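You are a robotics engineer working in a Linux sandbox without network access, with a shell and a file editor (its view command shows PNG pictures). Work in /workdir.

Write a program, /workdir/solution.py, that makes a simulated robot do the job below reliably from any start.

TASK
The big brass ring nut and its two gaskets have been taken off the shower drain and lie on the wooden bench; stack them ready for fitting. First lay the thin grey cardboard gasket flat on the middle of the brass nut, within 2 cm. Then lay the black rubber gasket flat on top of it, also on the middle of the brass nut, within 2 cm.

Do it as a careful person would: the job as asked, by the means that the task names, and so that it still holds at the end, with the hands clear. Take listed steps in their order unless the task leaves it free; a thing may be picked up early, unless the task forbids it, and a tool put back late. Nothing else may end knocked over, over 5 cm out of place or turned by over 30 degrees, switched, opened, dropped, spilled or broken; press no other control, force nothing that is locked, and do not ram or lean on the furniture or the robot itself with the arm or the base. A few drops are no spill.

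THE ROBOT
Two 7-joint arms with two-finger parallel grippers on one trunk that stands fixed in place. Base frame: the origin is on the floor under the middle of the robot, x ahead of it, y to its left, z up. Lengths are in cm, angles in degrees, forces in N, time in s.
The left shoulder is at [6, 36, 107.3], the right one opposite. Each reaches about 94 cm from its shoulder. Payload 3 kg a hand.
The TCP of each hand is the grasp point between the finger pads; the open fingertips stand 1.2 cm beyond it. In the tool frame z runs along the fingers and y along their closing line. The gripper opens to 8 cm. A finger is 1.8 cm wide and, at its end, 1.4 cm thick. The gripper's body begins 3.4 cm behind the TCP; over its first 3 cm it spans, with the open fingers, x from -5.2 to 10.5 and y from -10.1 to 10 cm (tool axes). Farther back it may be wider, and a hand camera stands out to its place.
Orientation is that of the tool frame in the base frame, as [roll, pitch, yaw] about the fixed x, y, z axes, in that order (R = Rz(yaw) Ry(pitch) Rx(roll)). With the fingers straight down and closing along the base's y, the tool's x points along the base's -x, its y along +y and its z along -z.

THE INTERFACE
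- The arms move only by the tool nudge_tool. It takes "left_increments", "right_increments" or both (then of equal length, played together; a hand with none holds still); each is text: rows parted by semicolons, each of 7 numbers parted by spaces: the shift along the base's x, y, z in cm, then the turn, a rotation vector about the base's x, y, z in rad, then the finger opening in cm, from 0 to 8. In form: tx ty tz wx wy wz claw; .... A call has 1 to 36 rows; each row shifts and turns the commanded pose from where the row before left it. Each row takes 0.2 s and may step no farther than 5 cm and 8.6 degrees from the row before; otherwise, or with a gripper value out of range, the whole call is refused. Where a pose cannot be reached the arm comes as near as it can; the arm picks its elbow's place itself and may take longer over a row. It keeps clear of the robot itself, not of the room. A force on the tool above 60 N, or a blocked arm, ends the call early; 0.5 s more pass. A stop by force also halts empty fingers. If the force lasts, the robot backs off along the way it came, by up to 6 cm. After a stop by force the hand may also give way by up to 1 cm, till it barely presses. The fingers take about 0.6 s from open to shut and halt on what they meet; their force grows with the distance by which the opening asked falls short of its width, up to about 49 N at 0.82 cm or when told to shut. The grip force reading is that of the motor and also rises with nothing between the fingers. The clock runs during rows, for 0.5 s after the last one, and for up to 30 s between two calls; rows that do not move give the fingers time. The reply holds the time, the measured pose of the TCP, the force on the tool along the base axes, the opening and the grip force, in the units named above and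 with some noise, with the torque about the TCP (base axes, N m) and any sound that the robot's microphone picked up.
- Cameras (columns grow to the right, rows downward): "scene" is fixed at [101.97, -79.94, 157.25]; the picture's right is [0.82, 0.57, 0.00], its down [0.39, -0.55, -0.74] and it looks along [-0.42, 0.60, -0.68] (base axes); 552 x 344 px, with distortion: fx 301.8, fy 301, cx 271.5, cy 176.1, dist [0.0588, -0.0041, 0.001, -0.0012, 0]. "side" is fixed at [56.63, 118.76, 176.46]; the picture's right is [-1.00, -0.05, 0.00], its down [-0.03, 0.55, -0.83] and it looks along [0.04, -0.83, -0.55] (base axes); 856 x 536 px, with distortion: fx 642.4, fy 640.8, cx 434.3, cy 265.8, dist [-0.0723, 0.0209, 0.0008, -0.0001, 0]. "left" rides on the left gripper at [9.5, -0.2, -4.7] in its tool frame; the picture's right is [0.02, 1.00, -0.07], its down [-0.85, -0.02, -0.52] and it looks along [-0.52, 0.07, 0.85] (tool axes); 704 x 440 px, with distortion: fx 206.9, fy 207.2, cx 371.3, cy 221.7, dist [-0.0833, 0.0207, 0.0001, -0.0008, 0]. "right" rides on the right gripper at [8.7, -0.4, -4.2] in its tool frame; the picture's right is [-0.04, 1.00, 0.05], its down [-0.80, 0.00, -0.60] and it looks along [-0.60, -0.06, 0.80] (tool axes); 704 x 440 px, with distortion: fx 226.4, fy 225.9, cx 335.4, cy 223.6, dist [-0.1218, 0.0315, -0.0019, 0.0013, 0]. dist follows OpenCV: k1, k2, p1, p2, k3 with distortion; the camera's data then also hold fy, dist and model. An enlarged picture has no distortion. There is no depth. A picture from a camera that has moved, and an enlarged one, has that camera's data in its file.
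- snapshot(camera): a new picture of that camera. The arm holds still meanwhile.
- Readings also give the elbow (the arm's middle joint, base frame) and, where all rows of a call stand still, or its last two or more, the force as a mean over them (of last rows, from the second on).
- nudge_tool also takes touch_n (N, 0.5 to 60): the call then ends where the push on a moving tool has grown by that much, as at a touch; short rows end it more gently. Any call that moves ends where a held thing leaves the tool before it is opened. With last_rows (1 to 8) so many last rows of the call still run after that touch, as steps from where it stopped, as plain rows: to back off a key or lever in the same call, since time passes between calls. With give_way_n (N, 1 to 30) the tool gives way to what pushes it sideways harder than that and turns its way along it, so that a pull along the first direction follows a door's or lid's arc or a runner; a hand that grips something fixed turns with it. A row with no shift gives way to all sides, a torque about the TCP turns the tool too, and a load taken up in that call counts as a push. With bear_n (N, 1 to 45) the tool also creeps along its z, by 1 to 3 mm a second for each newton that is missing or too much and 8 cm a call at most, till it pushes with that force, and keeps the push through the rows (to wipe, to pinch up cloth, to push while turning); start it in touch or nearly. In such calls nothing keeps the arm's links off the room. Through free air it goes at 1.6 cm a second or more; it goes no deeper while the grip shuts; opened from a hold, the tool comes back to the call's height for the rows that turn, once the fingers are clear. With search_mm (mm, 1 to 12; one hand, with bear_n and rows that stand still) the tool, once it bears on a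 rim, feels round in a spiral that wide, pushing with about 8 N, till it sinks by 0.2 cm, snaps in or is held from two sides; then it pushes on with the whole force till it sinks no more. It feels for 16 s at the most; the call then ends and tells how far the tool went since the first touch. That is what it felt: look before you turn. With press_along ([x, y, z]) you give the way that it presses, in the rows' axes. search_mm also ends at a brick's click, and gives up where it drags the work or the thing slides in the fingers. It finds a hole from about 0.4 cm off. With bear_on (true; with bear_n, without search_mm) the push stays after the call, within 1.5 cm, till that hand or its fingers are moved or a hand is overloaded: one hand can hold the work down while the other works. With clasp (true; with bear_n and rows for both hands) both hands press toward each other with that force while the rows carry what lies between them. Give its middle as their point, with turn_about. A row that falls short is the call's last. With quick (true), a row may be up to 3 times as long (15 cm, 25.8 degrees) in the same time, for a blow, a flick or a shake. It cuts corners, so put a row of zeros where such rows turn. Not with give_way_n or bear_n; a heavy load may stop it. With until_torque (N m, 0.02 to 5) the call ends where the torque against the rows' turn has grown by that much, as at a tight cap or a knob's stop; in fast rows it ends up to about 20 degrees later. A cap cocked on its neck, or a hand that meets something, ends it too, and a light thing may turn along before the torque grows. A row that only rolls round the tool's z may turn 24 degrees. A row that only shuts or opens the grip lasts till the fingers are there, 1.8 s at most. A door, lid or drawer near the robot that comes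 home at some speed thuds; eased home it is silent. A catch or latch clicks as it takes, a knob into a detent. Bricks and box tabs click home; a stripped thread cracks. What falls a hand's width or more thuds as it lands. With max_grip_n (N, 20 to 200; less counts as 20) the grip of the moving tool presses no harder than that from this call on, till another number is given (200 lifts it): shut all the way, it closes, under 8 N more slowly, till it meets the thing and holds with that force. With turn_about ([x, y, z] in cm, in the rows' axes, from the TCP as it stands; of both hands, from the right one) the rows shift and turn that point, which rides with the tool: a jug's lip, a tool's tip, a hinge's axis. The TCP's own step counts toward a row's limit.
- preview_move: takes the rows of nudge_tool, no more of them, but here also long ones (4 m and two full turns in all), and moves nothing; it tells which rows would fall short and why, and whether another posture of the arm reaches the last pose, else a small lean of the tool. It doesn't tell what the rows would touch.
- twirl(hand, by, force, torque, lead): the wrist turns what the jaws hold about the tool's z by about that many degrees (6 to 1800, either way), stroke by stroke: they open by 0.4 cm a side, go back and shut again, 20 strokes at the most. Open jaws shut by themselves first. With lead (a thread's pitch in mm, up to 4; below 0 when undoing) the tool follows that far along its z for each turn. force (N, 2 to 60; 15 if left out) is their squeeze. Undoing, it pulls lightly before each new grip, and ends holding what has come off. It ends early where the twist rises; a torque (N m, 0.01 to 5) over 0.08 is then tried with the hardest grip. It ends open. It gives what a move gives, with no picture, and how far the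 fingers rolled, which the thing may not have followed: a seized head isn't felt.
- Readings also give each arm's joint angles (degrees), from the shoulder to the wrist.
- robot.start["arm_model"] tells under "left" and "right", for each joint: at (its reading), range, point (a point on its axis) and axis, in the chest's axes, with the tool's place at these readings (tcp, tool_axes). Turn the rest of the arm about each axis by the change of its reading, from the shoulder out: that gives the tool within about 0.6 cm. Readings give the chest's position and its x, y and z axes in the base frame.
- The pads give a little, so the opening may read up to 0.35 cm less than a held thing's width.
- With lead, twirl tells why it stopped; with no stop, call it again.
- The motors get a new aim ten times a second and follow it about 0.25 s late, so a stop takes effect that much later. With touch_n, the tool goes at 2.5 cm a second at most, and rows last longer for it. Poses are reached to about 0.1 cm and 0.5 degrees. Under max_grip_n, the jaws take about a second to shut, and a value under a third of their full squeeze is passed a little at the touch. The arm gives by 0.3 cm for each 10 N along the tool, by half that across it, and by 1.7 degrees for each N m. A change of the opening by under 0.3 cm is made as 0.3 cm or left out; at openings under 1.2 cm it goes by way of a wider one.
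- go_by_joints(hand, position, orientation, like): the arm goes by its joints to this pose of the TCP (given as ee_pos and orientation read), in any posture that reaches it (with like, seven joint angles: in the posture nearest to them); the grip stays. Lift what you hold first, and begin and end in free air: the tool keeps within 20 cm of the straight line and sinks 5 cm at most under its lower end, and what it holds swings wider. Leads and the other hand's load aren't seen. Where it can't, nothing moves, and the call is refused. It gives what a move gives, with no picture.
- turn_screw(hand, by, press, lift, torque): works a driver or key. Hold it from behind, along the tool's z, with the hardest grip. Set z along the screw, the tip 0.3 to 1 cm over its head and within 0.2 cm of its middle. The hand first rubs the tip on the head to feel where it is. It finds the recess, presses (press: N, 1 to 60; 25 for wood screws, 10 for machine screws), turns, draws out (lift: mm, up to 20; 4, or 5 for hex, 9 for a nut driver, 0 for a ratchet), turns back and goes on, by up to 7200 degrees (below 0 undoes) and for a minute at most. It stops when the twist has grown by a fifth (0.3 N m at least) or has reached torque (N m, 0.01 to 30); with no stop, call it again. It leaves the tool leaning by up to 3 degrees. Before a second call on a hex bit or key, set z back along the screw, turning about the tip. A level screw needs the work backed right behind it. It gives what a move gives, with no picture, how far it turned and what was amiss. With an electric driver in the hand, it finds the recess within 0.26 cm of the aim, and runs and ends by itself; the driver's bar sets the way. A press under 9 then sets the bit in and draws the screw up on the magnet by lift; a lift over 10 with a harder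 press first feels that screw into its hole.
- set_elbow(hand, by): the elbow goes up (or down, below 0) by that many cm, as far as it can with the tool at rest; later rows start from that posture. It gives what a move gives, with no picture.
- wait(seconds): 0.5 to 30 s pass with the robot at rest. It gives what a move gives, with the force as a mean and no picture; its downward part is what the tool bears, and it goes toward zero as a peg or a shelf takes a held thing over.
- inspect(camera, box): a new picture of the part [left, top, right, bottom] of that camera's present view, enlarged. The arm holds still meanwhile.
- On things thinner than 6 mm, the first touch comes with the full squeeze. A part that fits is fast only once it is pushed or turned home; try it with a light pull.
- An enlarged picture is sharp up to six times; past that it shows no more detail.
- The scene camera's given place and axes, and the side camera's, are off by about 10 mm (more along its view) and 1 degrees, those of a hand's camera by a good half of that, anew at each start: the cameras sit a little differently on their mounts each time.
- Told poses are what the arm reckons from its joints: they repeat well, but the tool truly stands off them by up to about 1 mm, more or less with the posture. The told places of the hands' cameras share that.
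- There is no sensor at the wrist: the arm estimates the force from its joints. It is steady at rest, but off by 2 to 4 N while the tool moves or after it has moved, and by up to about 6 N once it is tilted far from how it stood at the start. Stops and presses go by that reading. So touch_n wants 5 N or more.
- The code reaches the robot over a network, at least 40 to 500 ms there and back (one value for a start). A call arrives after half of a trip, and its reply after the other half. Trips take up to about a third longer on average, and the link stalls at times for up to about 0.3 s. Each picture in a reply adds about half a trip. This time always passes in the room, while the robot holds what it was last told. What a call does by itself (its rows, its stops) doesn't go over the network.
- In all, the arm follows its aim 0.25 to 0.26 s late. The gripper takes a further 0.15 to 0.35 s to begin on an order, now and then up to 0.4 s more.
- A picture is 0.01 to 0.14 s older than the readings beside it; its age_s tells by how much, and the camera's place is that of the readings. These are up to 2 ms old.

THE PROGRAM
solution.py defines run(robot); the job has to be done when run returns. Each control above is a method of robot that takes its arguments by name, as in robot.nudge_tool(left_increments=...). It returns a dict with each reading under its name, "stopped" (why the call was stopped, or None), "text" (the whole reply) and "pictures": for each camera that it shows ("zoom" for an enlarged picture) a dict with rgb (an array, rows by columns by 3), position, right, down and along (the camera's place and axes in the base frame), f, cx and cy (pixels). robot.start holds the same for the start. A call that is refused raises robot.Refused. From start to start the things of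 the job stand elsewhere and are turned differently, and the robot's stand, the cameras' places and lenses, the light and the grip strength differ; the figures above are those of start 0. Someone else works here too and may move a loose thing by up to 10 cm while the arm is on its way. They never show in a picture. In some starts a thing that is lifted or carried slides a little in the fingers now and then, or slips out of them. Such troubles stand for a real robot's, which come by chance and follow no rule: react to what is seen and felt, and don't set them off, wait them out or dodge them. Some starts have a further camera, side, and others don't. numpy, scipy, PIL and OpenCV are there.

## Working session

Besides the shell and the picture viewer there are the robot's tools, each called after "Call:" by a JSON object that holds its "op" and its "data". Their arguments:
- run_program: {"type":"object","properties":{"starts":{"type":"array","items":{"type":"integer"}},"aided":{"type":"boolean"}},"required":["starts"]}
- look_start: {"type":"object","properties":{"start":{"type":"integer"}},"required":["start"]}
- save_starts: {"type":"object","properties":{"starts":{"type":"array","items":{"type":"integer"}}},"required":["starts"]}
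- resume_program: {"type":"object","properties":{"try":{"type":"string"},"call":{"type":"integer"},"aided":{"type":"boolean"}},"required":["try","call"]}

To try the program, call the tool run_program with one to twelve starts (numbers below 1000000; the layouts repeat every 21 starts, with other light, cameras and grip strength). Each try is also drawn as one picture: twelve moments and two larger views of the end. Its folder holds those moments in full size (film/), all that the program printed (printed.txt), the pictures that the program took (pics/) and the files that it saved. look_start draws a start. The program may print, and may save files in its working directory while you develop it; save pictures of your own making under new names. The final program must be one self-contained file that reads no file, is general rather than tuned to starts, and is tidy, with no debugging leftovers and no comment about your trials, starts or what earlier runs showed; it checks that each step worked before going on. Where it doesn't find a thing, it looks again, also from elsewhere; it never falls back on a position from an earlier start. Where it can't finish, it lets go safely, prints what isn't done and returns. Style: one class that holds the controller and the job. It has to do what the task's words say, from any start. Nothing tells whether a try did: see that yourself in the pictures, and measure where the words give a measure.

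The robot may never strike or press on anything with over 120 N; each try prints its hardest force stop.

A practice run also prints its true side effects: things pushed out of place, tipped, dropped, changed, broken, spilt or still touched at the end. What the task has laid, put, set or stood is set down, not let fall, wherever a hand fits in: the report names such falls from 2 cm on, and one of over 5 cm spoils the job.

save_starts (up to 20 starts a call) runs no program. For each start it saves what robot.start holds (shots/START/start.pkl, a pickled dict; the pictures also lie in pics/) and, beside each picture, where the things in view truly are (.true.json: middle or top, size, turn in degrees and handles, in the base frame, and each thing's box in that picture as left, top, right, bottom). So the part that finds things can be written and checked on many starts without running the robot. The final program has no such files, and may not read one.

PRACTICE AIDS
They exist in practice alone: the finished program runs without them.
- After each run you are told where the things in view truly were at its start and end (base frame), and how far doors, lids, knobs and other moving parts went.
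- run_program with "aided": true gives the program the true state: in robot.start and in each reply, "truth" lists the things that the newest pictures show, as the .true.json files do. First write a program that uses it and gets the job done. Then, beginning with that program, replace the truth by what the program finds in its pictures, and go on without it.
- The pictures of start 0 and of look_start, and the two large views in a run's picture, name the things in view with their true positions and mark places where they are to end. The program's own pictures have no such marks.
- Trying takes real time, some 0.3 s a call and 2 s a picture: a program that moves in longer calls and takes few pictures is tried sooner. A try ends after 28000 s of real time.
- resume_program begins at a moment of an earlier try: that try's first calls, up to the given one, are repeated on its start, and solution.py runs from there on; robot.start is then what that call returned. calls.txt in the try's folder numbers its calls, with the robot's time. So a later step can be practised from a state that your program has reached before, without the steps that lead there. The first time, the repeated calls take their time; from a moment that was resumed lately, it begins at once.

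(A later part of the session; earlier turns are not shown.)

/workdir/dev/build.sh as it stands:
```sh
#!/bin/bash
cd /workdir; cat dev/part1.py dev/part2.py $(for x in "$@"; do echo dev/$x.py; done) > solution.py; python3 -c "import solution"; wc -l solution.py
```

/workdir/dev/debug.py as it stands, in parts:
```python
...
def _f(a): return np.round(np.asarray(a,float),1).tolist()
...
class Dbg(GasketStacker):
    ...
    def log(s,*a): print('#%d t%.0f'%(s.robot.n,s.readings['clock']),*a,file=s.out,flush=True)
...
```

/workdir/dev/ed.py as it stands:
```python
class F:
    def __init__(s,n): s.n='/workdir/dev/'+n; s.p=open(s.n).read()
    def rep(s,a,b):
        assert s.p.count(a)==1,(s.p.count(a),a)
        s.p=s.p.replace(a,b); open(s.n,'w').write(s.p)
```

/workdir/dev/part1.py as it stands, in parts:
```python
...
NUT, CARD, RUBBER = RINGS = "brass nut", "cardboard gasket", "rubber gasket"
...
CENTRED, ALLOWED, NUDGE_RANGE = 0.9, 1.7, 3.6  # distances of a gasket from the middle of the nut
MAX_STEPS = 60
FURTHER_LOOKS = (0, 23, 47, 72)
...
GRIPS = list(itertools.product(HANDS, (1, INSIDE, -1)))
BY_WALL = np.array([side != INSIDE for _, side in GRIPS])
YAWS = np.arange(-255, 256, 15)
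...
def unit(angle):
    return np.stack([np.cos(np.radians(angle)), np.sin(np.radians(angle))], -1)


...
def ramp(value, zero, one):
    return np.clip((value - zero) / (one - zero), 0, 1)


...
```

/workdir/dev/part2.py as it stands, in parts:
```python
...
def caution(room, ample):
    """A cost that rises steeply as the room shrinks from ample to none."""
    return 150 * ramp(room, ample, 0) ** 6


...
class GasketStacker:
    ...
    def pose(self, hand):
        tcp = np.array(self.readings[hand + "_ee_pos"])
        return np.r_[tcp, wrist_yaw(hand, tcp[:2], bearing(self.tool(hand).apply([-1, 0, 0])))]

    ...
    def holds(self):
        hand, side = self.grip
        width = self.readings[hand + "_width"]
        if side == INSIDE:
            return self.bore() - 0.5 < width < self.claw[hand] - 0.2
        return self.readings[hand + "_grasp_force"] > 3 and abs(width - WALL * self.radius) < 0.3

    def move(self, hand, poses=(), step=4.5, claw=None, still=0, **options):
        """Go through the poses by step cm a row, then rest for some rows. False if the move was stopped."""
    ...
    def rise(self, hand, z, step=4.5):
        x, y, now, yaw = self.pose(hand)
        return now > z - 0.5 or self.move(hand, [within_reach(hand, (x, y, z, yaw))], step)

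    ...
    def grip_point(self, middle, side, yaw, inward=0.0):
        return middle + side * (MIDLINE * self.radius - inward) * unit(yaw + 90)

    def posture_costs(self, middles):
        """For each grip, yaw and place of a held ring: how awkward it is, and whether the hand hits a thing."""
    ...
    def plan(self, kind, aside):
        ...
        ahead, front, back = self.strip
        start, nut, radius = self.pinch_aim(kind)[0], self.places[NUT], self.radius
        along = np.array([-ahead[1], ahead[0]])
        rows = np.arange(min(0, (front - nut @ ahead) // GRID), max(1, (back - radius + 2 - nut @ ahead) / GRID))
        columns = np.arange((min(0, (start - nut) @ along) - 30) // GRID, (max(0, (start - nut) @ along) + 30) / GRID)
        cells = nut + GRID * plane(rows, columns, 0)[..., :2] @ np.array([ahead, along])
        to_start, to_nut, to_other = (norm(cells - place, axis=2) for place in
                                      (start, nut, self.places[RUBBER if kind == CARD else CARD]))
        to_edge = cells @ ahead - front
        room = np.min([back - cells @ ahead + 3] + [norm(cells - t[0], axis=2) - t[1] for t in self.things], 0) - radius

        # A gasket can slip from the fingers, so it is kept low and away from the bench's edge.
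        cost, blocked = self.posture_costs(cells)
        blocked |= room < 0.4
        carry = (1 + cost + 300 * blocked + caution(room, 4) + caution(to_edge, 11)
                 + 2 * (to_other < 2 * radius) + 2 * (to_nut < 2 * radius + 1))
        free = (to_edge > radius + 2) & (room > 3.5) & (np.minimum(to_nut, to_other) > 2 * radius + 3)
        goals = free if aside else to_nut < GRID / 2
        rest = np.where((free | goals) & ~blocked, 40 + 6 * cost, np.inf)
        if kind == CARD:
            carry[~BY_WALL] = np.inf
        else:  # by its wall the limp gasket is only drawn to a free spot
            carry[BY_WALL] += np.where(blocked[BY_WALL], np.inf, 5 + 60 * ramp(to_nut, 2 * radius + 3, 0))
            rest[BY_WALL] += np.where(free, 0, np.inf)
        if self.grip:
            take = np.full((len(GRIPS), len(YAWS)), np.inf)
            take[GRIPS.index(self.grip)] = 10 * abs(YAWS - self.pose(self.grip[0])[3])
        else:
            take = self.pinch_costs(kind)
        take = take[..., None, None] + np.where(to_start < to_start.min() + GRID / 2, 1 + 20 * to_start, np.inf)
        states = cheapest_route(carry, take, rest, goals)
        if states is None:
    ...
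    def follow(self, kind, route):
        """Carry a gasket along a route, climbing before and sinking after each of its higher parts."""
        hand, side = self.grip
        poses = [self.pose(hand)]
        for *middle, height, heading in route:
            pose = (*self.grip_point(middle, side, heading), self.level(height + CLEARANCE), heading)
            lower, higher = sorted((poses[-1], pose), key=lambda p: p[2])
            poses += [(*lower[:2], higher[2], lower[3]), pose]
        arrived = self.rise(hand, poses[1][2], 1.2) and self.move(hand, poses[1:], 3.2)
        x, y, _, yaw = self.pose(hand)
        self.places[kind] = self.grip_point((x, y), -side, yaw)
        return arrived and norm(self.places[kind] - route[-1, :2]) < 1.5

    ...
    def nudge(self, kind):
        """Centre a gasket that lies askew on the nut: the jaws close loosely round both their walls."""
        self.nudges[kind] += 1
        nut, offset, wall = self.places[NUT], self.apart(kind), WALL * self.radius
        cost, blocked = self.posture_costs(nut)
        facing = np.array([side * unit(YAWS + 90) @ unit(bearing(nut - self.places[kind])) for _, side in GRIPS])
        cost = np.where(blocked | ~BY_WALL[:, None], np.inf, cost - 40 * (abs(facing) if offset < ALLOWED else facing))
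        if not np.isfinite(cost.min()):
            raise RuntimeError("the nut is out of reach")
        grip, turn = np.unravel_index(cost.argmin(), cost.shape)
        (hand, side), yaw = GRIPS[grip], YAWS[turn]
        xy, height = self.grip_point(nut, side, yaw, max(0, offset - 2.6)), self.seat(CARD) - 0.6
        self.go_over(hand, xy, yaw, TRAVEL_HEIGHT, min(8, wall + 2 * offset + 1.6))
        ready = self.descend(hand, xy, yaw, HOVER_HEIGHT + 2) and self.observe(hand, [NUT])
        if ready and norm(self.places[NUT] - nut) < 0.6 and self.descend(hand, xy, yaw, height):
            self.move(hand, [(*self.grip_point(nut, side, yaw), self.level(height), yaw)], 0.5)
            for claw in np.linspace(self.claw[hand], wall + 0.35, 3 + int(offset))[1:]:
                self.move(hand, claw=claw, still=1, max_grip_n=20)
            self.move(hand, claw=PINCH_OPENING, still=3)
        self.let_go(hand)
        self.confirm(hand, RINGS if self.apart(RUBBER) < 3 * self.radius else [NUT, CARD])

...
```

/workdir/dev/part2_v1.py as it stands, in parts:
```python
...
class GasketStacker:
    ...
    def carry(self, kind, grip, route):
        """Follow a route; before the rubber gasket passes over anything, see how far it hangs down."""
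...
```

View /workdir/dev/m.png

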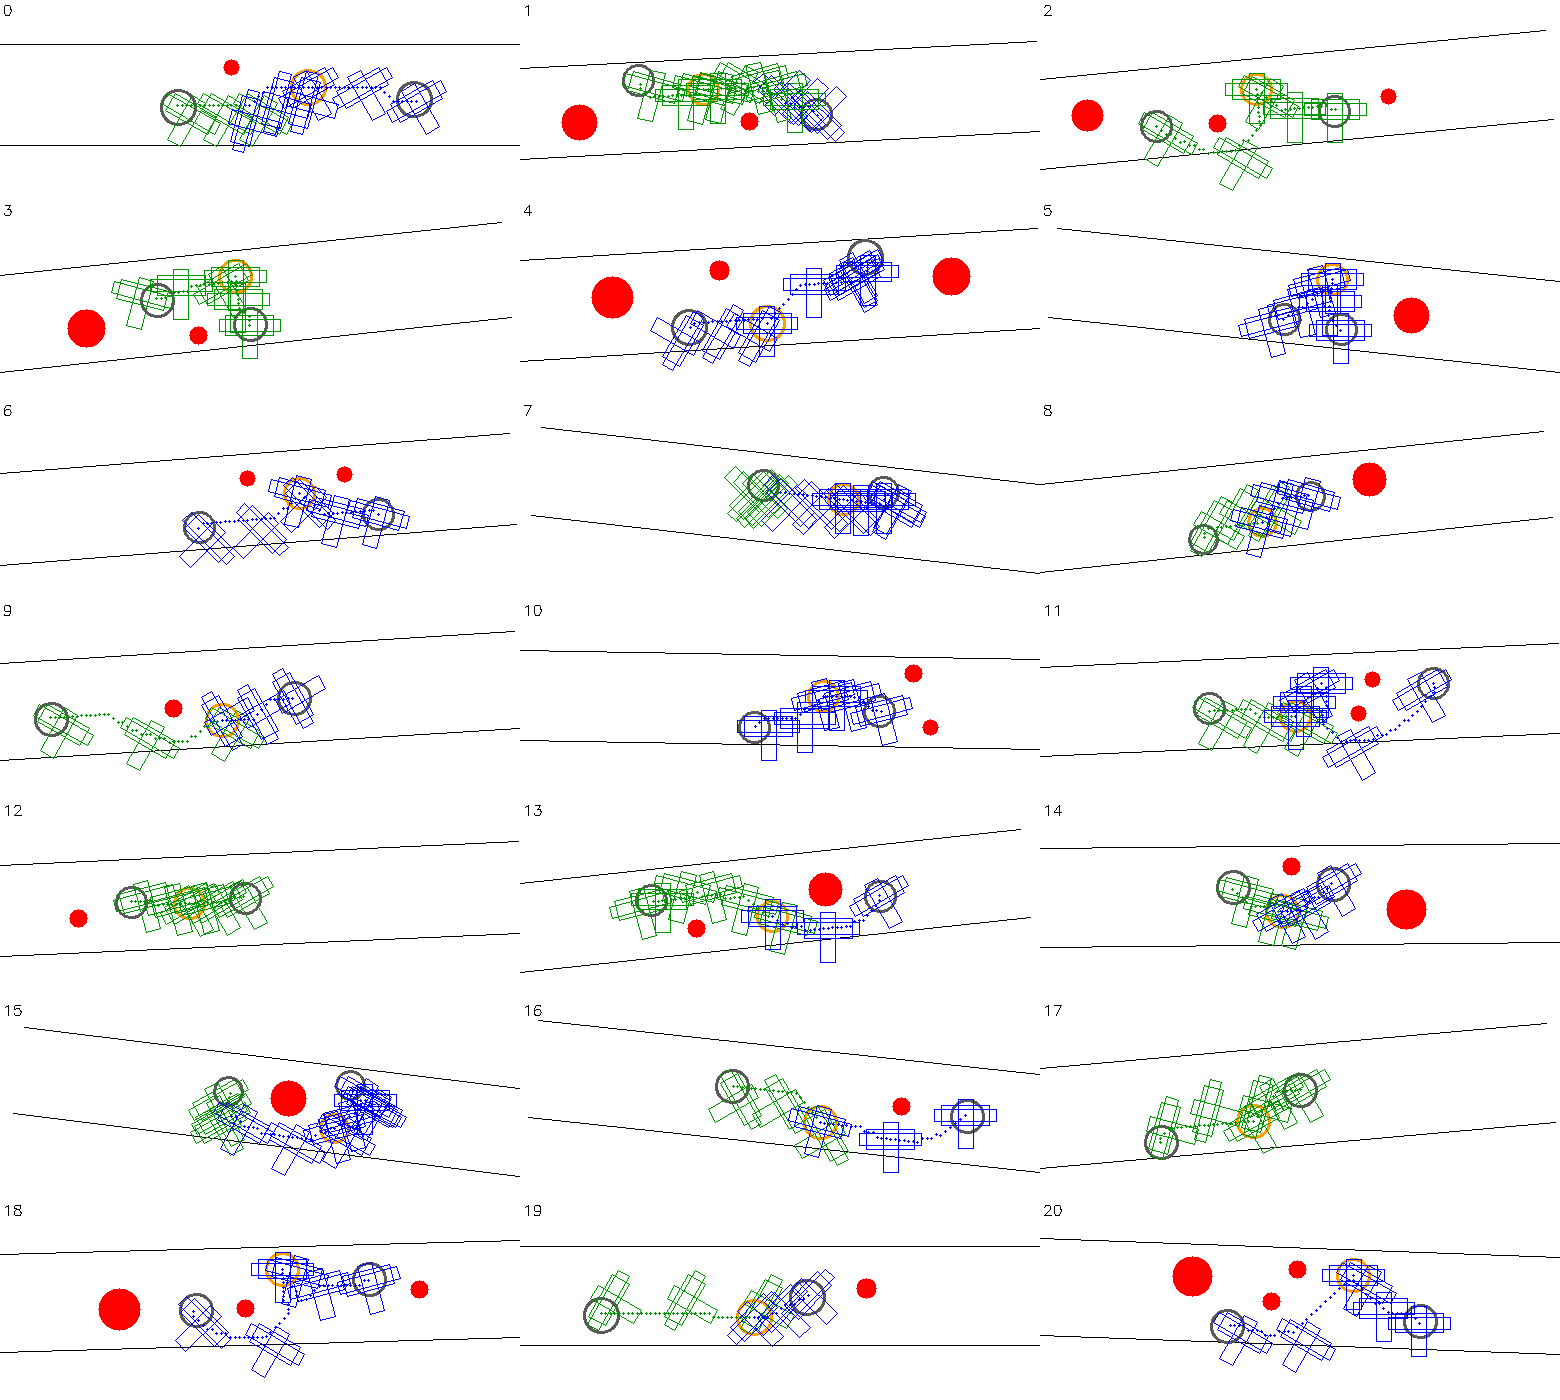

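```bash
cd /workdir/dev && python3 - <<'EOF'
from ed import F
b=F('part2.py')
b.rep('''            carry[BY_WALL] += np.where(blocked[BY_WALL], np.inf, 5 + 60 * ramp(to_nut, 2 * radius + 3, 0))
''','''            carry[BY_WALL] = np.where(blocked, np.inf, 5 * (carry + caution(to_rings, 6)))[BY_WALL]
''')
b.rep('''        to_edge = cells @ ahead - front
''','''        to_edge, to_rings = cells @ ahead - front, np.minimum(to_nut, to_other) - 2 * radius
''')
b.rep("(np.minimum(to_nut, to_other) > 2 * radius + 3)","(to_rings > 3)")
EOF
./build.sh debug && cd .. && timeout 550 python3 dev/offline.py 1 2 4 7 11 15 | sed 's/\[\[.*\]\]//'
```

```text
959 solution.py
1 [-1. -2.  0.]  card l-1 yaw -15..0 top 1 edge 18.1 | rubb l+0 yaw -105..-15 top 1 edge 9.1
2 [ 0.  -1.   0.5]  card l-1 yaw -30..-30 top 1 edge -0.0 | rubb l+0 yaw 0..0 top 1 edge 10.5
4 [0. 0. 0.]  card r-1 yaw 240..240 top 1 edge 7.5 | rubb r+1 yaw 30..30 top 0 edge 22.5 | rubb r+0 yaw 0..0 top 2 edge 7.5
7 [ 0.5 -1.   0. ] [] card l-1 yaw -135..-135 top 0 edge 17.1 | card r-1 yaw -45..-45 top 1 edge 17.1 | rubb r-1 yaw -30..-30 top 1 edge 18.6 | rubb r+0 yaw 0..0 top 1 edge 17.1
11 [-0.5 -1.   0. ]  card l-1 yaw -30..-30 top 1 edge 9.6 | rubb r+0 yaw 15..-15 top 1 edge -0.9
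15 [ 2. -4.  2.]  card l+1 yaw 30..30 top 0 edge 8.0 | card r-1 yaw -30..-30 top 1 edge 3.5 | rubb r-1 yaw -30..-30 top 1 edge 18.5 | rubb r+0 yaw 0..15 top 1 edge 8.0
```

Call:
{"op": "run_program", "data": {"starts": [106,109,116,118,120,125], "aided": true}}

```text
start 106: the program ran to its end; ended at 320 s after 155 calls; force stops 0; side effects: cardboard gasket was let fall 3 cm into its place; picture: runs/020_start106/film.png
truly, at the start (base frame, cm): cardboard gasket middle [77.7, 47.1, 73.7], turned -119.0 degrees; brass lock nut middle [74.5, 25.3, 74.2], turned 135.0 degrees; flat rubber gasket middle [66.3, -12.2, 73.8], turned -113.0 degrees; long pvc pipe middle [63.9, 10.1, 80.8], turned 47.0 degrees; lid middle [63.6, 66.4, 83.7], turned -104.0 degrees; washing soda tub middle [63.6, 66.4, 78.7], turned -104.0 degrees
truly, at the end (base frame, cm): cardboard gasket middle [74.5, 25.3, 74.9], turned -92.0 degrees; brass lock nut middle [74.5, 25.2, 74.2], turned 134.0 degrees; flat rubber gasket middle [74.5, 25.3, 75.1], turned -83.0 degrees; lid middle [63.6, 66.4, 83.7], turned -104.0 degrees; washing soda tub middle [63.6, 66.4, 78.7], turned -104.0 degrees
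The cardboard gasket lies flat, 0.0 cm from the middle of the nut.
The rubber gasket lies flat, 0.2 cm from the middle of the nut.

start 109: the program ran to its end; ended at 196 s after 78 calls; force stops 0; side effects: none; picture: runs/020_start109/film.png
truly, at the start (base frame, cm): cardboard gasket middle [37.0, 29.9, 84.9], turned -73.0 degrees; brass lock nut middle [38.2, 4.2, 85.5], turned 5.0 degrees; flat rubber gasket middle [60.2, -28.5, 85.0], turned 1.0 degrees; long pvc pipe middle [55.8, 20.3, 92.9], turned 23.0 degrees; lid middle [47.1, 55.7, 96.2], turned -30.0 degrees; washing soda tub middle [47.1, 55.7, 90.6], turned -30.0 degrees; measuring jug middle [52.3, -56.8, 93.0], turned 165.0 degrees; steel drain strainer middle [88.6, 13.2, 97.2], turned -124.0 degrees; brass shower drain middle [88.6, 13.2, 94.4], turned -124.0 degrees
truly, at the end (base frame, cm): cardboard gasket middle [38.5, 4.1, 86.3], turned -82.0 degrees; brass lock nut middle [38.2, 4.2, 85.5], turned 5.0 degrees; flat rubber gasket middle [38.1, 4.3, 86.5], turned -16.0 degrees; lid middle [47.1, 55.7, 96.2], turned -30.0 degrees; measuring jug middle [52.3, -56.8, 93.0], turned 165.0 degrees; washing soda tub middle [47.1, 55.7, 90.6], turned -30.0 degrees; flat screwdriver middle [74.1, 68.7, 86.4], turned -10.0 degrees
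The cardboard gasket lies flat, 0.5 cm from the middle of the nut.
The rubber gasket lies flat, 0.0 cm from the middle of the nut.

start 116: the program ran to its end; ended at 136 s after 64 calls; force stops 0; side effects: none; picture: runs/020_start116/film.png
truly, at the start (base frame, cm): cardboard gasket middle [64.5, 30.0, 75.6], turned 146.0 degrees; brass lock nut middle [62.0, 1.4, 76.1], turned -169.0 degrees; flat rubber gasket middle [73.1, -44.6, 75.7], turned 137.0 degrees; medium pvc pipe middle [63.0, -19.4, 81.3], turned 31.0 degrees; long pvc pipe middle [74.1, -23.9, 82.7], turned 21.0 degrees
truly, at the end (base frame, cm): cardboard gasket middle [62.1, 1.2, 76.8], turned 147.0 degrees; brass lock nut middle [62.0, 1.4, 76.1], turned -169.0 degrees; flat rubber gasket middle [62.0, 1.5, 77.1], turned 107.0 degrees
The cardboard gasket lies flat, 0.4 cm from the middle of the nut.
The rubber gasket lies flat, 0.0 cm from the middle of the nut.

start 118: the program ran to its end; ended at 204 s after 90 calls; force stops 0; side effects: none; picture: runs/020_start118/film.png
truly, at the start (base frame, cm): cardboard gasket middle [73.5, 42.7, 72.7], turned 21.0 degrees; brass lock nut middle [68.1, 2.4, 73.2], turned 85.0 degrees; flat rubber gasket middle [74.5, -33.4, 72.8], turned 159.0 degrees; long pvc pipe middle [64.1, 28.0, 79.7], turned -86.0 degrees; lid middle [76.9, -14.9, 82.1], turned 92.0 degrees; washing soda tub middle [76.9, -14.9, 77.4], turned 92.0 degrees
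truly, at the end (base frame, cm): cardboard gasket middle [68.1, 2.4, 73.9], turned -37.0 degrees; brass lock nut middle [68.1, 2.4, 73.2], turned 85.0 degrees; flat rubber gasket middle [68.2, 2.3, 74.2], turned 129.0 degrees
The cardboard gasket lies flat, 0.3 cm from the middle of the nut.
The rubber gasket lies flat, 0.2 cm from the middle of the nut.

start 120: the program ran to its end; ended at 216 s after 104 calls; force stops 0; side effects: none; picture: runs/020_start120/film.png
truly, at the start (base frame, cm): cardboard gasket middle [77.4, 10.5, 72.3], turned 85.0 degrees; brass lock nut middle [64.9, -24.9, 72.8], turned -17.0 degrees; flat rubber gasket middle [79.4, -30.3, 72.3], turned 149.0 degrees; lid middle [75.2, -9.5, 81.7], turned -22.0 degrees; washing soda tub middle [75.2, -9.5, 77.0], turned -22.0 degrees
truly, at the end (base frame, cm): cardboard gasket middle [64.9, -25.1, 73.4], turned 83.0 degrees; brass lock nut middle [64.9, -24.9, 72.8], turned -17.0 degrees; flat rubber gasket middle [64.8, -24.6, 73.7], turned 180.0 degrees
The cardboard gasket lies flat, 0.3 cm from the middle of the nut.
The rubber gasket lies flat, 0.3 cm from the middle of the nut.

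start 125: the program ran to its end; ended at 300 s after 126 calls; force stops 0; side effects: none; picture: runs/020_start125/film.png
truly, at the start (base frame, cm): cardboard gasket middle [61.7, 24.3, 82.8], turned -176.0 degrees; brass lock nut middle [78.8, -17.7, 83.4], turned -13.0 degrees; flat rubber gasket middle [63.4, -40.3, 82.9], turned -82.0 degrees; long pvc pipe middle [70.0, 9.5, 90.6], turned -81.0 degrees; lid middle [78.4, 35.8, 93.9], turned -102.0 degrees; long pvc pipe middle [80.7, 0.9, 90.6], turned 139.0 degrees; washing soda tub middle [78.4, 35.8, 88.4], turned -102.0 degrees
truly, at the end (base frame, cm): cardboard gasket middle [78.7, -17.5, 84.2], turned 159.0 degrees; brass lock nut middle [78.8, -17.7, 83.4], turned -13.0 degrees; flat rubber gasket middle [78.8, -17.4, 84.4], turned -83.0 degrees
The cardboard gasket lies flat, 0.3 cm from the middle of the nut.
The rubber gasket lies flat, 0.4 cm from the middle of the nut.
```

```bash
cd /workdir; python3 dev/sum.py 020; grep -h "pinch" runs/020*/log.txt | awk '$8>3' ; grep -v " map" runs/020_start106/log.txt | tail -42 | cut -c1-250
```

```text
020_start106 
  #32 cardleft-1 e18.2 #41 LOST@2.8 
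  #44 cardleft1 e18.4 #53 LOST@1.6 
  #56 cardleft1 e18.3 #68 LOST@2.1 
  #71 t140 NUDGE card 1.5 
  #83 rubbleft0 e9.4 
  #97 rubbleft0 e19.9 
  #110 rubbleft-1 e19.9 
  #124 rubbleft0 e19.9 
  #138 rubbleft0 e19.9
020_start109 
  #32 cardright-1 e7.5 
  #47 rubbright1 e22.2 
  #61 rubbright0 e7.2
020_start116 
  #32 cardleft-1 e9.5 
  #46 rubbright0 e-1.1
020_start118 
  #32 cardleft1 e18.5 
  #45 cardleft-1 e9.5 #54 LOST@1.5 
  #57 cardleft-1 e9.5 
  #72 rubbright0 e3.3
020_start120 
  #32 cardleft1 e8.0 #40 LOST@1.2 
  #43 cardleft1 e8.0 
  #57 cardright-1 e3.5 
  #73 rubbright-1 e18.3 
  #87 rubbright0 e7.7
020_start125 
  #32 cardright-1 e2.7 #40 LOST@0.2 #41 t102   pinch MISS z 84.11 ask 0.71 w 0.81 g 1.8 
  #44 cardright-1 e2.7 #52 LOST@0.2 #54 LOST@1.3 
  #57 cardright-1 e2.7 #66 LOST@1.4 
  #69 cardright-1 e2.7 #78 SHORT[59.8, 20.5, 85.2, -29.6][59.9, 20.6, 85.9, -29.6] #79 LOST@2.0 
  #82 cardright-1 e2.7 #91 LOST@1.5 
  #94 cardright-1 e2.7 
  #109 rubbright0 e8.7 #120@3:bras-err0.46
#91 t184   pinch ok z 74.82 ask 5.71 w 5.22 g 0.1
#105 t219   pinch ok z 74.84 ask 5.71 w 5.25 g 0.1
#132 t274   pinch ok z 74.85 ask 5.71 w 5.25 g 0.0
#146 t305   pinch ok z 74.84 ask 5.71 w 5.22 g 0.1
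#69 t176   pinch ok z 86.05 ask 6.73 w 6.26 g 0.2
#55 t117   pinch ok z 76.72 ask 5.77 w 5.31 g 0.0
#81 t186   pinch ok z 73.89 ask 5.60 w 5.09 g 0.0
#95 t202   pinch ok z 73.43 ask 5.51 w 4.96 g 0.1
#117 t281   pinch ok z 83.94 ask 6.52 w 5.96 g 0.1
#53 t111   STOP stopped in row 3 (left hand): the held thing left the tool; the commanded pose is now the  [70.4, 34.5, 1.6, 29.8] w 0.75 g 3.3 {}
#56 t114   see@13 bras [74.6, 25.3] s0.00 sc0.66 [err 0.09 h0.6 tilt0] | card [72.7, 30.8] s0.17 sc0.89 [err 0.11 h0.9 tilt9]
#56 t114 PLAN card  ('left', 1) 5 [72.8, 31.2, 1.2, 30.0] -> [74.6, 25.3, 1.2, 30.0] top 1 edge 18.3 cpu 0.1
#60 t123   see@7 bras [74.6, 25.5] s0.00 sc0.64 [err 0.18 h0.6 tilt0] | card [72.7, 30.8] s0.17 sc0.77 [err 0.13 h0.9 tilt9]
#64 t132   pinch ok z 74.82 ask 0.93 w 1.08 g 26.0
#67 t135   see@3 bras [74.6, 25.5] s0.00 sc0.48 [err 0.18 h0.6 tilt0] | card(held) [74.6, 25.3] s0.17 sc0.00 [err 0.07 h3.8 tilt10]
#67 t135   set_down
#68 t136   STOP stopped in row 3 (left hand): the held thing left the tool; the commanded pose is now the  [72.3, 29.4, 2.1, 30.0] w 0.96 g 0.1 {'touch_n': 7}
#71 t140   see@13 bras [74.6, 25.3] s0.00 sc0.49 [err 0.14 h0.6 tilt0] | card [74.0, 26.6] s0.02 sc0.95 [err 0.06 h1.3 tilt0]
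#71 t140 NUDGE card 1.5
#75 t148   see@9 bras [74.6, 25.3] s0.00 sc0.50 [err 0.14 h0.6 tilt0] | card [74.0, 26.7] s0.02 sc0.92 [err 0.10 h1.3 tilt0]
#83 t161   see@13 bras [74.6, 25.3] s0.00 sc0.00 [err 0.17 h0.6 tilt0] | card [74.4, 25.4] s0.03 sc0.91 [err 0.09 h1.3 tilt0]
#83 t161 PLAN rubb  ('left', 0) 16 [66.1, -12.7, 0.3, -15.0] -> [76.9, 10.4, 0.3, 30.0] top 0 edge 9.4 cpu 0.2
#87 t172   see@6 rubb [66.4, -12.2] s0.00 sc0.96 [err 0.12 h0.2 tilt0]
#91 t184   pinch ok z 74.82 ask 5.71 w 5.22 g 0.1
#93 t189   set_down
#97 t195   see@13 bras [74.6, 25.3] s0.00 sc0.47 [err 0.17 h0.6 tilt0] | card [74.5, 25.1] s0.01 sc0.91 [err 0.18 h1.3 tilt0] | rubb [76.9, 10.4] s0.01 sc0.96 [err 0.09 h0.2 tilt0]
#97 t195 PLAN rubb  ('left', 0) 11 [76.9, 10.4, 0.3, -30.0] -> [74.6, 25.3, 1.4, -15.0] top 1 edge 19.9 cpu 0.2
#101 t206   see@6 bras [74.6, 25.3] s0.00 sc0.00 [err 0.17 h0.6 tilt0] | rubb [77.0, 10.3] s0.01 sc0.89 [err 0.09 h0.2 tilt0]
#105 t219   pinch ok z 74.84 ask 5.71 w 5.25 g 0.1
#106 t220   SHORT left [77.0, 10.4, 76.3, -30.2] [77.0, 10.2, 76.7, -30.2] [6.7, 63.9, 20.0, 67.0, -23.0, 52.8, 0.0]
#110 t226   see@13 bras [74.6, 25.1] s0.00 sc0.00 [err 0.15 h0.6 tilt0] | card [74.4, 25.3] s0.04 sc0.92 [err 0.07 h1.3 tilt0] | rubb [75.9, 10.2] s0.00 sc0.97 [err 0.06 h0.2 tilt0]
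#110 t226 PLAN rubb  ('left', -1) 2 [75.4, 10.2, 0.3, 15.0] -> [75.5, 8.7, 0.3, 15.0] top 0 edge 19.9 cpu 0.1
#114 t236   see@7 rubb [75.8, 10.3] s0.00 sc0.93 [err 0.12 h0.2 tilt0]
#118 t245   pinch ok z 74.80 ask 0.93 w 1.11 g 32.0
#119 t246   SHORT left [77.0, 6.0, 76.2, 14.9] [77.1, 6.0, 76.7, 14.9] [14.2, 67.2, 14.6, 59.0, -16.5, 55.6, 44.3]
#120 t247   set_down
#124 t252   see@13 bras [74.7, 25.3] s0.00 sc0.58 [err 0.21 h0.6 tilt0] | card [74.5, 25.1] s0.00 sc0.92 [err 0.18 h1.3 tilt0] | rubb [75.6, 8.6] s0.01 sc0.95 [err 0.06 h0.2 tilt0]
#124 t252 PLAN rubb  ('left', 0) 2 [75.5, 8.9, 0.3, 30.0] -> [77.0, 10.4, 0.3, 30.0] top 0 edge 19.9 cpu 0.2
#128 t261   see@6 rubb [75.6, 8.6] s0.01 sc0.94 [err 0.14 h0.2 tilt0]
#132 t274   pinch ok z 74.85 ask 5.71 w 5.25 g 0.0
#133 t275   SHORT left [75.6, 8.7, 76.2, 29.8] [75.7, 8.4, 76.8, 29.9] [13.8, 61.1, 11.1, 70.1, -12.9, 50.3, 57.4]
#134 t276   set_down
#138 t282   see@13 bras [74.7, 25.3] s0.00 sc0.47 [err 0.21 h0.6 tilt0] | card [74.5, 25.1] s0.01 sc0.90 [err 0.17 h1.3 tilt0] | rubb [77.0, 10.4] s0.02 sc0.94 [err 0.07 h0.2 tilt0]
#138 t282 PLAN rubb  ('left', 0) 11 [76.9, 10.4, 0.3, -30.0] -> [74.7, 25.3, 1.4, -15.0] top 1 edge 19.9 cpu 0.2
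#142 t292   see@7 bras [74.7, 25.3] s0.00 sc0.00 [err 0.21 h0.6 tilt0] | rubb [77.0, 10.4] s0.00 sc0.90 [err 0.15 h0.2 tilt0]
#146 t305   pinch ok z 74.84 ask 5.71 w 5.22 g 0.1
#147 t306   SHORT left [77.0, 10.4, 76.3, -29.8] [77.2, 10.5, 76.7, -29.7] [8.0, 63.9, 18.0, 66.3, -20.1, 53.2, -1.2]
#149 t308   see@3 bras [74.7, 25.3] s0.00 sc0.00 [err 0.21 h0.6 tilt0] | card [74.5, 25.3] s0.01 sc0.00 [err 0.05 h1.3 tilt0] | rubb(held) [74.6, 25.3] s0.00 sc0.31 [err 0.17 h3.1 tilt1]
#149 t308   set_down
#153 t314   see@13 bras [74.6, 25.2] s0.00 sc0.00 [err 0.07 h0.6 tilt0] | card [74.6, 25.2] s0.01 sc0.00 [err 0.16 h1.3 tilt0] | rubb [74.6, 25.4] s0.00 sc0.91 [err 0.08 h1.5 tilt0]
#155 t320 END
```

```bash
cd /workdir && grep -n "^10[3-9]\|^ *10[3-9]\|^110" runs/020_start106/calls.txt | cut -c1-700; grep -n "#10[5-9]" runs/020_start106/log.txt; grep " map" runs/020_start106/log.txt
```

```text
103:103 211.1 s nudge_tool
104:104 212.3 s nudge_tool
105:105 218.7 s nudge_tool
106:106 219.7 s nudge_tool
107:107 221.7 s nudge_tool
108:108 224.9 s nudge_tool
109:109 226.2 s nudge_tool
110:110 226.3 s snapshot
29:#105 t219   pinch ok z 74.84 ask 5.71 w 5.25 g 0.1
30:#106 t220   SHORT left [77.0, 10.4, 76.3, -30.2] [77.0, 10.2, 76.7, -30.2] [6.7, 63.9, 20.0, 67.0, -23.0, 52.8, 0.0]
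#32 t52 map z 73.25 R 5.10 {'bras': [74.5, 25.3], 'card': [77.6, 47.1], 'rubb': [66.3, -12.2]} strip [3.0, 56.0, 86.0] [[63.2, 66.0, 6.2, 11.0, 0.0], [64.0, 10.2, 3.0, 15.2, 0.0]] cpu 6.9
```

```bash
cd /workdir && cat > dev/exp4.py <<'EOF'
def run(robot):
    s=Dbg(robot); h='left'; s.claw[h]=5.71
    def tell(a):
        r=robot.snapshot(camera=h); t=r.get('truth') or []
        if isinstance(t,dict): t=t.get('things',[])
        print(a,_f(s.pose(h)),s.readings[h+'_width'],s.readings[h+'_contact_force'],s.readings[h+'_orientation'],[(x['centre'],x['tilt']) for x in t if 'rubber' in x['name']])
    x,y,z,yaw=s.pose(h); tell('start')
    s.move(h,[(77.0,10.2,76.7,yaw)],1.2); tell('up')
    s.move(h,[(77.0,13,76.7,yaw)],3.2); tell('on')
EOF
dev/build.sh debug exp4
```

```text
968 solution.py
```

Call:
{"op": "resume_program", "data": {"try": "020_start106", "call": 105, "aided": true}}

```text
start 106: the program ran to its end; ended at 221 s after 5 calls; force stops 0; side effects: cardboard gasket was let fall 3 cm into its place; picture: runs/021_start106/film.png
truly, at the start (base frame, cm): cardboard gasket middle [77.7, 47.1, 73.7], turned -119.0 degrees; brass lock nut middle [74.5, 25.3, 74.2], turned 135.0 degrees; flat rubber gasket middle [66.3, -12.2, 73.8], turned -113.0 degrees; long pvc pipe middle [63.9, 10.1, 80.8], turned 47.0 degrees; lid middle [63.6, 66.4, 83.7], turned -104.0 degrees; washing soda tub middle [63.6, 66.4, 78.7], turned -104.0 degrees
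truly, at the end (base frame, cm): cardboard gasket middle [74.5, 25.3, 74.9], turned -92.0 degrees; brass lock nut middle [74.5, 25.2, 74.2], turned 134.0 degrees; flat rubber gasket middle [76.2, 9.9, 73.8], turned -87.0 degrees; long pvc pipe middle [63.9, 10.1, 80.8], turned 47.0 degrees; brass shower drain middle [107.6, 8.6, 85.1], turned -110.0 degrees; steel drain strainer middle [108.7, 8.6, 87.4], turned -110.0 degrees
start [77.0, 10.1, 74.8, -30.2] 5.25 [-1.1, -2.4, 6.8] [-179.9, 0.3, 149.8] [([76.8, 10.2, 73.8], 0)]
up [77.0, 10.4, 76.4, -30.2] 5.73 [0.2, -0.7, 0.4] [179.7, 0.0, 149.8] [([76.2, 9.9, 73.8], 0)]
on [77.0, 13.0, 76.7, -29.7] 5.73 [-0.7, -1.2, 0.9] [-180.0, -0.3, 150.3] [([76.2, 9.9, 73.8], 0)]
```

```bash
cd /workdir/dev && python3 - <<'EOF'
from ed import F
b=F('part2.py')
b.rep("arrived = self.rise(hand, poses[1][2], 1.2) and self.move(hand, poses[1:], 3.2)","arrived = self.rise(hand, poses[1][2], 1.2) and self.holds() and self.move(hand, poses[1:], 3.2)")
b.rep("40 + 6 * cost","100 + 6 * cost")
b.rep('''        if not np.isfinite(cost.min()):
            raise RuntimeError("the nut is out of reach")
''','''        if not np.isfinite(cost.min()) or self.nudges[kind] > MAX_NUDGES:
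            raise RuntimeError(f"the {kind} cannot be centred")
''')
a=F('part1.py')
a.rep("MAX_STEPS = 60","MAX_STEPS, MAX_NUDGES = 60, 6")
EOF
cat > exp5.py <<'EOF'
class Mis(Dbg):
    todo=None
    def set_down(s,middle,seat):
        if s.todo is None:
            s.rng=np.random.default_rng(int(s.bench*1000)); s.todo={CARD:1,RUBBER:2}
        k=s.last_moved
        if seat>0 and s.todo[k]:
            s.todo[k]-=1; h,side=s.grip; x,y,z,yaw=s.pose(h)
            for _ in range(50):
                off=s.rng.choice([1.4,2.0,2.6,3.3,4.0,5.0,7.0])*unit(s.rng.uniform(0,360))
                c,b=s.posture_costs(middle+off); i=(GRIPS.index(s.grip),abs(YAWS-yaw).argmin())
                if c[i]<40 and not b[i] and (middle+off)@s.strip[0]<s.strip[2]-6.5: break
            s.log('MISS-PLACE',k[:4],_f(off),'%.1f'%norm(off)); s.move(h,[(*s.grip_point(middle+off,side,yaw),z,yaw)],2); s.places[k]=middle+off
            return
        super().set_down(middle,seat)
def run(robot):
    d=Mis(robot)
    try: d.run()
    except Exception: d.log(_tb.format_exc()); raise
    d.log('END')
EOF
./build.sh debug exp5
```

```text
979 solution.py
```

Call:
{"op": "run_program", "data": {"starts": [5,10,21,108,109,111,114,116,119,121,123,127], "aided": true}}

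```text
start 5: the program ran to its end; ended at 245 s after 124 calls; force stops 0; side effects: none; picture: runs/022_start5/film.png
truly, at the start (base frame, cm): cardboard gasket middle [61.2, 5.1, 75.2], turned -133.0 degrees; brass lock nut middle [74.8, -10.9, 75.8], turned -117.0 degrees; flat rubber gasket middle [58.1, -13.7, 75.3], turned 71.0 degrees; lid middle [62.8, -37.1, 84.8], turned -66.0 degrees; washing soda tub middle [62.8, -37.1, 80.0], turned -66.0 degrees
truly, at the end (base frame, cm): cardboard gasket middle [75.4, -11.6, 76.5], turned 177.0 degrees; brass lock nut middle [75.2, -11.8, 75.8], turned -120.0 degrees; flat rubber gasket middle [58.1, -13.7, 75.3], turned 71.0 degrees; lid middle [62.8, -37.1, 84.8], turned -66.0 degrees; washing soda tub middle [62.8, -37.1, 80.0], turned -66.0 degrees
Stopped: there is no free way for the rubber gasket
The cardboard gasket lies flat, 0.3 cm from the middle of the nut.
Not done: the rubber gasket does not lie flat on the middle of the nut.

start 10: the program ran to its end; ended at 230 s after 106 calls; force stops 0; side effects: none; picture: runs/022_start10/film.png
truly, at the start (base frame, cm): cardboard gasket middle [59.9, 8.5, 75.1], turned 139.0 degrees; brass lock nut middle [70.2, -14.4, 75.6], turned -128.0 degrees; flat rubber gasket middle [65.1, -33.2, 75.1], turned 152.0 degrees; long pvc pipe middle [59.9, -50.4, 82.1], turned -2.0 degrees; short pvc pipe middle [77.7, -44.5, 79.8], turned -133.0 degrees
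truly, at the end (base frame, cm): cardboard gasket middle [70.7, -14.2, 76.3], turned 133.0 degrees; brass lock nut middle [70.7, -14.5, 75.6], turned -126.0 degrees; flat rubber gasket middle [69.9, -15.2, 76.3], turned 141.0 degrees; long pvc pipe middle [59.9, -50.4, 82.1], turned -2.0 degrees
The cardboard gasket lies flat, 0.4 cm from the middle of the nut.
The rubber gasket lies flat, 0.7 cm from the middle of the nut.

start 21: the program ran to its end; ended at 2197 s after 1016 calls; force stops 0; side effects: rubber gasket doesn't lie flat; picture: runs/022_start21/film.png
truly, at the start (base frame, cm): cardboard gasket middle [71.2, 27.1, 84.3], turned 121.0 degrees; brass lock nut middle [77.6, -16.3, 84.9], turned 126.0 degrees; flat rubber gasket middle [73.7, -51.6, 84.4], turned -110.0 degrees
truly, at the end (base frame, cm): cardboard gasket middle [79.1, -15.4, 85.6], turned 117.0 degrees; brass lock nut middle [77.7, -16.2, 84.9], turned 126.0 degrees; flat rubber gasket middle [80.7, -18.8, 85.5], turned -107.0 degrees
The cardboard gasket lies flat, 1.4 cm from the middle of the nut.
Not done: the rubber gasket does not lie flat on the middle of the nut.

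start 108: the program ran to its end; ended at 256 s after 118 calls; force stops 0; side effects: flat rubber gasket was let fall 5 cm into its place; picture: runs/022_start108/film.png
truly, at the start (base frame, cm): cardboard gasket middle [68.7, 34.2, 80.3], turned 123.0 degrees; brass lock nut middle [76.8, 8.1, 80.9], turned 102.0 degrees; flat rubber gasket middle [61.0, 3.0, 80.4], turned -101.0 degrees; long pvc pipe middle [57.1, 20.4, 87.9], turned -30.0 degrees; measuring jug middle [58.4, 58.9, 87.4], turned 147.0 degrees
truly, at the end (base frame, cm): cardboard gasket middle [78.0, 9.6, 81.6], turned -136.0 degrees; brass lock nut middle [78.4, 9.8, 80.9], turned 118.0 degrees; flat rubber gasket middle [66.1, -7.7, 80.4], turned -113.0 degrees; measuring jug middle [58.4, 58.9, 87.4], turned 147.0 degrees
Stopped: there is no free way for the rubber gasket
The cardboard gasket lies flat, 0.7 cm from the middle of the nut.
Not done: the rubber gasket does not lie flat on the middle of the nut.

start 109: the program ran to its end; ended at 469 s after 170 calls; force stops 0; side effects: card gasket was dropped, not set down; rubber gasket was dropped, not set down; cardboard gasket was let fall 27 cm into its place; flat rubber gasket was let fall 28 cm into its place; picture: runs/022_start109/film.png
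truly, at the start (base frame, cm): cardboard gasket middle [37.0, 29.9, 84.9], turned -73.0 degrees; brass lock nut middle [38.2, 4.2, 85.5], turned 5.0 degrees; flat rubber gasket middle [60.2, -28.5, 85.0], turned 1.0 degrees; long pvc pipe middle [55.8, 20.3, 92.9], turned 23.0 degrees; lid middle [47.1, 55.7, 96.2], turned -30.0 degrees; washing soda tub middle [47.1, 55.7, 90.6], turned -30.0 degrees; measuring jug middle [52.3, -56.8, 93.0], turned 165.0 degrees; steel drain strainer middle [88.6, 13.2, 97.2], turned -124.0 degrees; brass shower drain middle [88.6, 13.2, 94.4], turned -124.0 degrees
truly, at the end (base frame, cm): cardboard gasket middle [37.7, 68.4, 84.9], turned 89.0 degrees; brass lock nut middle [38.1, 2.3, 85.5], turned -1.0 degrees; flat rubber gasket middle [39.5, 68.7, 85.1], turned 169.0 degrees; lid middle [47.1, 55.7, 96.2], turned -30.0 degrees; washing soda tub middle [47.1, 55.7, 90.6], turned -30.0 degrees; measuring jug middle [52.3, -56.8, 93.0], turned 165.0 degrees; flat screwdriver middle [74.1, 68.7, 86.4], turned -10.0 degrees
Stopped: there is no free way for the cardboard gasket
Not done: the cardboard gasket does not lie flat on the middle of the nut.
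Not done: the rubber gasket does not lie flat on the middle of the nut.

start 111: the program ran to its end; ended at 230 s after 106 calls; force stops 0; side effects: none; picture: runs/022_start111/film.png
truly, at the start (base frame, cm): cardboard gasket middle [60.4, 20.2, 76.2], turned 157.0 degrees; brass lock nut middle [71.7, -13.4, 76.8], turned -105.0 degrees; flat rubber gasket middle [64.8, -39.5, 76.3], turned -44.0 degrees; long pvc pipe middle [78.1, -28.3, 83.5], turned -40.0 degrees; medium pvc pipe middle [76.4, 4.3, 82.0], turned -107.0 degrees
truly, at the end (base frame, cm): cardboard gasket middle [71.7, -13.6, 77.5], turned 173.0 degrees; brass lock nut middle [71.7, -13.6, 76.8], turned -108.0 degrees; flat rubber gasket middle [72.0, -12.6, 77.7], turned -61.0 degrees
The cardboard gasket lies flat, 0.1 cm from the middle of the nut.
The rubber gasket lies flat, 1.1 cm from the middle of the nut.

start 114: the program ran to its end; ended at 280 s after 116 calls; force stops 0; side effects: rubber gasket doesn't lie flat; picture: runs/022_start114/film.png
truly, at the start (base frame, cm): cardboard gasket middle [59.9, 69.7, 80.8], turned 19.0 degrees; brass lock nut middle [59.4, 12.7, 81.4], turned -128.0 degrees; flat rubber gasket middle [66.9, -11.5, 80.9], turned -18.0 degrees; long pvc pipe middle [63.6, 29.1, 88.5], turned -129.0 degrees
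truly, at the end (base frame, cm): cardboard gasket middle [61.2, 11.9, 82.0], turned 10.0 degrees; brass lock nut middle [61.6, 10.9, 81.4], turned -127.0 degrees; flat rubber gasket middle [60.4, 11.7, 82.1], turned -16.0 degrees
The cardboard gasket lies flat, 0.9 cm from the middle of the nut.
The rubber gasket lies flat, 1.5 cm from the middle of the nut.

start 116: the program ran to its end; ended at 1009 s after 450 calls; force stops 0; side effects: rubber gasket was dropped, not set down; card gasket was dropped, not set down; flat rubber gasket was let fall 24 cm into its place; picture: runs/022_start116/film.png
truly, at the start (base frame, cm): cardboard gasket middle [64.5, 30.0, 75.6], turned 146.0 degrees; brass lock nut middle [62.0, 1.4, 76.1], turned -169.0 degrees; flat rubber gasket middle [73.1, -44.6, 75.7], turned 137.0 degrees; medium pvc pipe middle [63.0, -19.4, 81.3], turned 31.0 degrees; long pvc pipe middle [74.1, -23.9, 82.7], turned 21.0 degrees
truly, at the end (base frame, cm): cardboard gasket middle [63.9, 0.1, 76.8], turned -121.0 degrees; brass lock nut middle [63.9, 0.3, 76.1], turned -158.0 degrees; flat rubber gasket middle [64.0, 0.6, 77.0], turned -60.0 degrees
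The cardboard gasket lies flat, 0.3 cm from the middle of the nut.
The rubber gasket lies flat, 0.3 cm from the middle of the nut.

start 119: the program ran to its end; ended at 445 s after 183 calls; force stops 0; side effects: card gasket on the floor; lock nut was pushed out of place; rubber gasket was dropped, not set down; card gasket was dropped, not set down; lock nut was dropped, not set down; rubber gasket doesn't lie flat; picture: runs/022_start119/film.png
truly, at the start (base frame, cm): cardboard gasket middle [74.1, 22.2, 82.0], turned 56.0 degrees; brass lock nut middle [66.3, 5.8, 82.6], turned 121.0 degrees; flat rubber gasket middle [75.0, -11.3, 82.1], turned -118.0 degrees; measuring jug middle [67.9, -36.7, 89.3], turned -52.0 degrees; short pvc pipe middle [80.9, 3.1, 87.2], turned -34.0 degrees
truly, at the end (base frame, cm): cardboard gasket middle [30.4, 64.4, 0.1], turned -49.0 degrees; brass lock nut middle [59.8, 31.2, 82.6], turned 72.0 degrees; flat rubber gasket middle [65.8, 25.4, 82.9], turned -175.0 degrees; measuring jug middle [67.9, -36.7, 89.3], turned -52.0 degrees
Stopped: no longer in sight: cardboard gasket
Not done: the cardboard gasket does not lie flat on the middle of the nut.
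Not done: the rubber gasket does not lie flat on the middle of the nut.

start 121: the program ran to its end; ended at 239 s after 102 calls; force stops 0; side effects: none; picture: runs/022_start121/film.png
truly, at the start (base frame, cm): cardboard gasket middle [73.3, 15.6, 81.6], turned 32.0 degrees; brass lock nut middle [61.3, -13.4, 82.2], turned -48.0 degrees; flat rubber gasket middle [63.5, -62.5, 81.7], turned 147.0 degrees; medium pvc pipe middle [66.9, -40.6, 87.8], turned -99.0 degrees
truly, at the end (base frame, cm): cardboard gasket middle [61.0, -13.5, 83.0], turned 37.0 degrees; brass lock nut middle [61.4, -13.2, 82.2], turned -48.0 degrees; flat rubber gasket middle [62.2, -11.7, 82.9], turned 141.0 degrees; medium pvc pipe middle [66.9, -40.6, 87.8], turned -99.0 degrees
The cardboard gasket lies flat, 0.9 cm from the middle of the nut.
The rubber gasket lies flat, 1.4 cm from the middle of the nut.

start 123: the program ran to its end; ended at 458 s after 198 calls; force stops 0; side effects: card gasket was dropped, not set down; cardboard gasket was let fall 20 cm into its place; picture: runs/022_start123/film.png
truly, at the start (base frame, cm): cardboard gasket middle [62.1, 21.3, 80.5], turned -148.0 degrees; brass lock nut middle [75.9, -7.6, 81.1], turned 51.0 degrees; flat rubber gasket middle [72.2, -36.5, 80.6], turned 147.0 degrees; short pvc pipe middle [62.5, 4.9, 85.6], turned 54.0 degrees; medium pvc pipe middle [68.9, -53.1, 86.6], turned -125.0 degrees; measuring jug middle [60.7, 47.4, 88.2], turned 160.0 degrees
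truly, at the end (base frame, cm): cardboard gasket middle [63.5, -8.8, 80.9], turned 67.0 degrees; brass lock nut middle [75.9, -7.6, 81.1], turned 51.0 degrees; flat rubber gasket middle [60.5, -7.6, 80.6], turned 132.0 degrees; measuring jug middle [60.7, 47.4, 88.2], turned 160.0 degrees; medium pvc pipe middle [68.9, -53.1, 86.6], turned -125.0 degrees
Stopped: no longer in sight: cardboard gasket
Not done: the cardboard gasket does not lie flat on the middle of the nut.
Not done: the rubber gasket does not lie flat on the middle of the nut.

start 127: the program ran to its end; ended at 489 s after 209 calls; force stops 0; side effects: rubber gasket is still touched; card gasket is still touched; card gasket doesn't lie flat; rubber gasket doesn't lie flat; card gasket does not stay where it was left; picture: runs/022_start127/film.png
truly, at the start (base frame, cm): cardboard gasket middle [77.6, 47.1, 73.7], turned -119.0 degrees; brass lock nut middle [74.5, 25.3, 74.2], turned 135.0 degrees; flat rubber gasket middle [66.3, -12.2, 73.8], turned -113.0 degrees; long pvc pipe middle [63.9, 10.1, 80.8], turned 47.0 degrees; lid middle [63.5, 66.4, 83.7], turned -104.0 degrees; washing soda tub middle [63.5, 66.4, 78.7], turned -104.0 degrees
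truly, at the end (base frame, cm): cardboard gasket middle [37.9, 67.0, 100.8], turned -3.0 degrees; brass lock nut middle [73.1, 25.6, 74.2], turned 160.0 degrees; flat rubber gasket middle [37.9, 65.7, 101.3], turned 26.0 degrees; lid middle [63.5, 66.4, 83.7], turned -104.0 degrees; washing soda tub middle [63.5, 66.4, 78.7], turned -104.0 degrees
Stopped: no longer in sight: rubber gasket
Not done: the cardboard gasket does not lie flat on the middle of the nut.
Not done: the rubber gasket does not lie flat on the middle of the nut.
```

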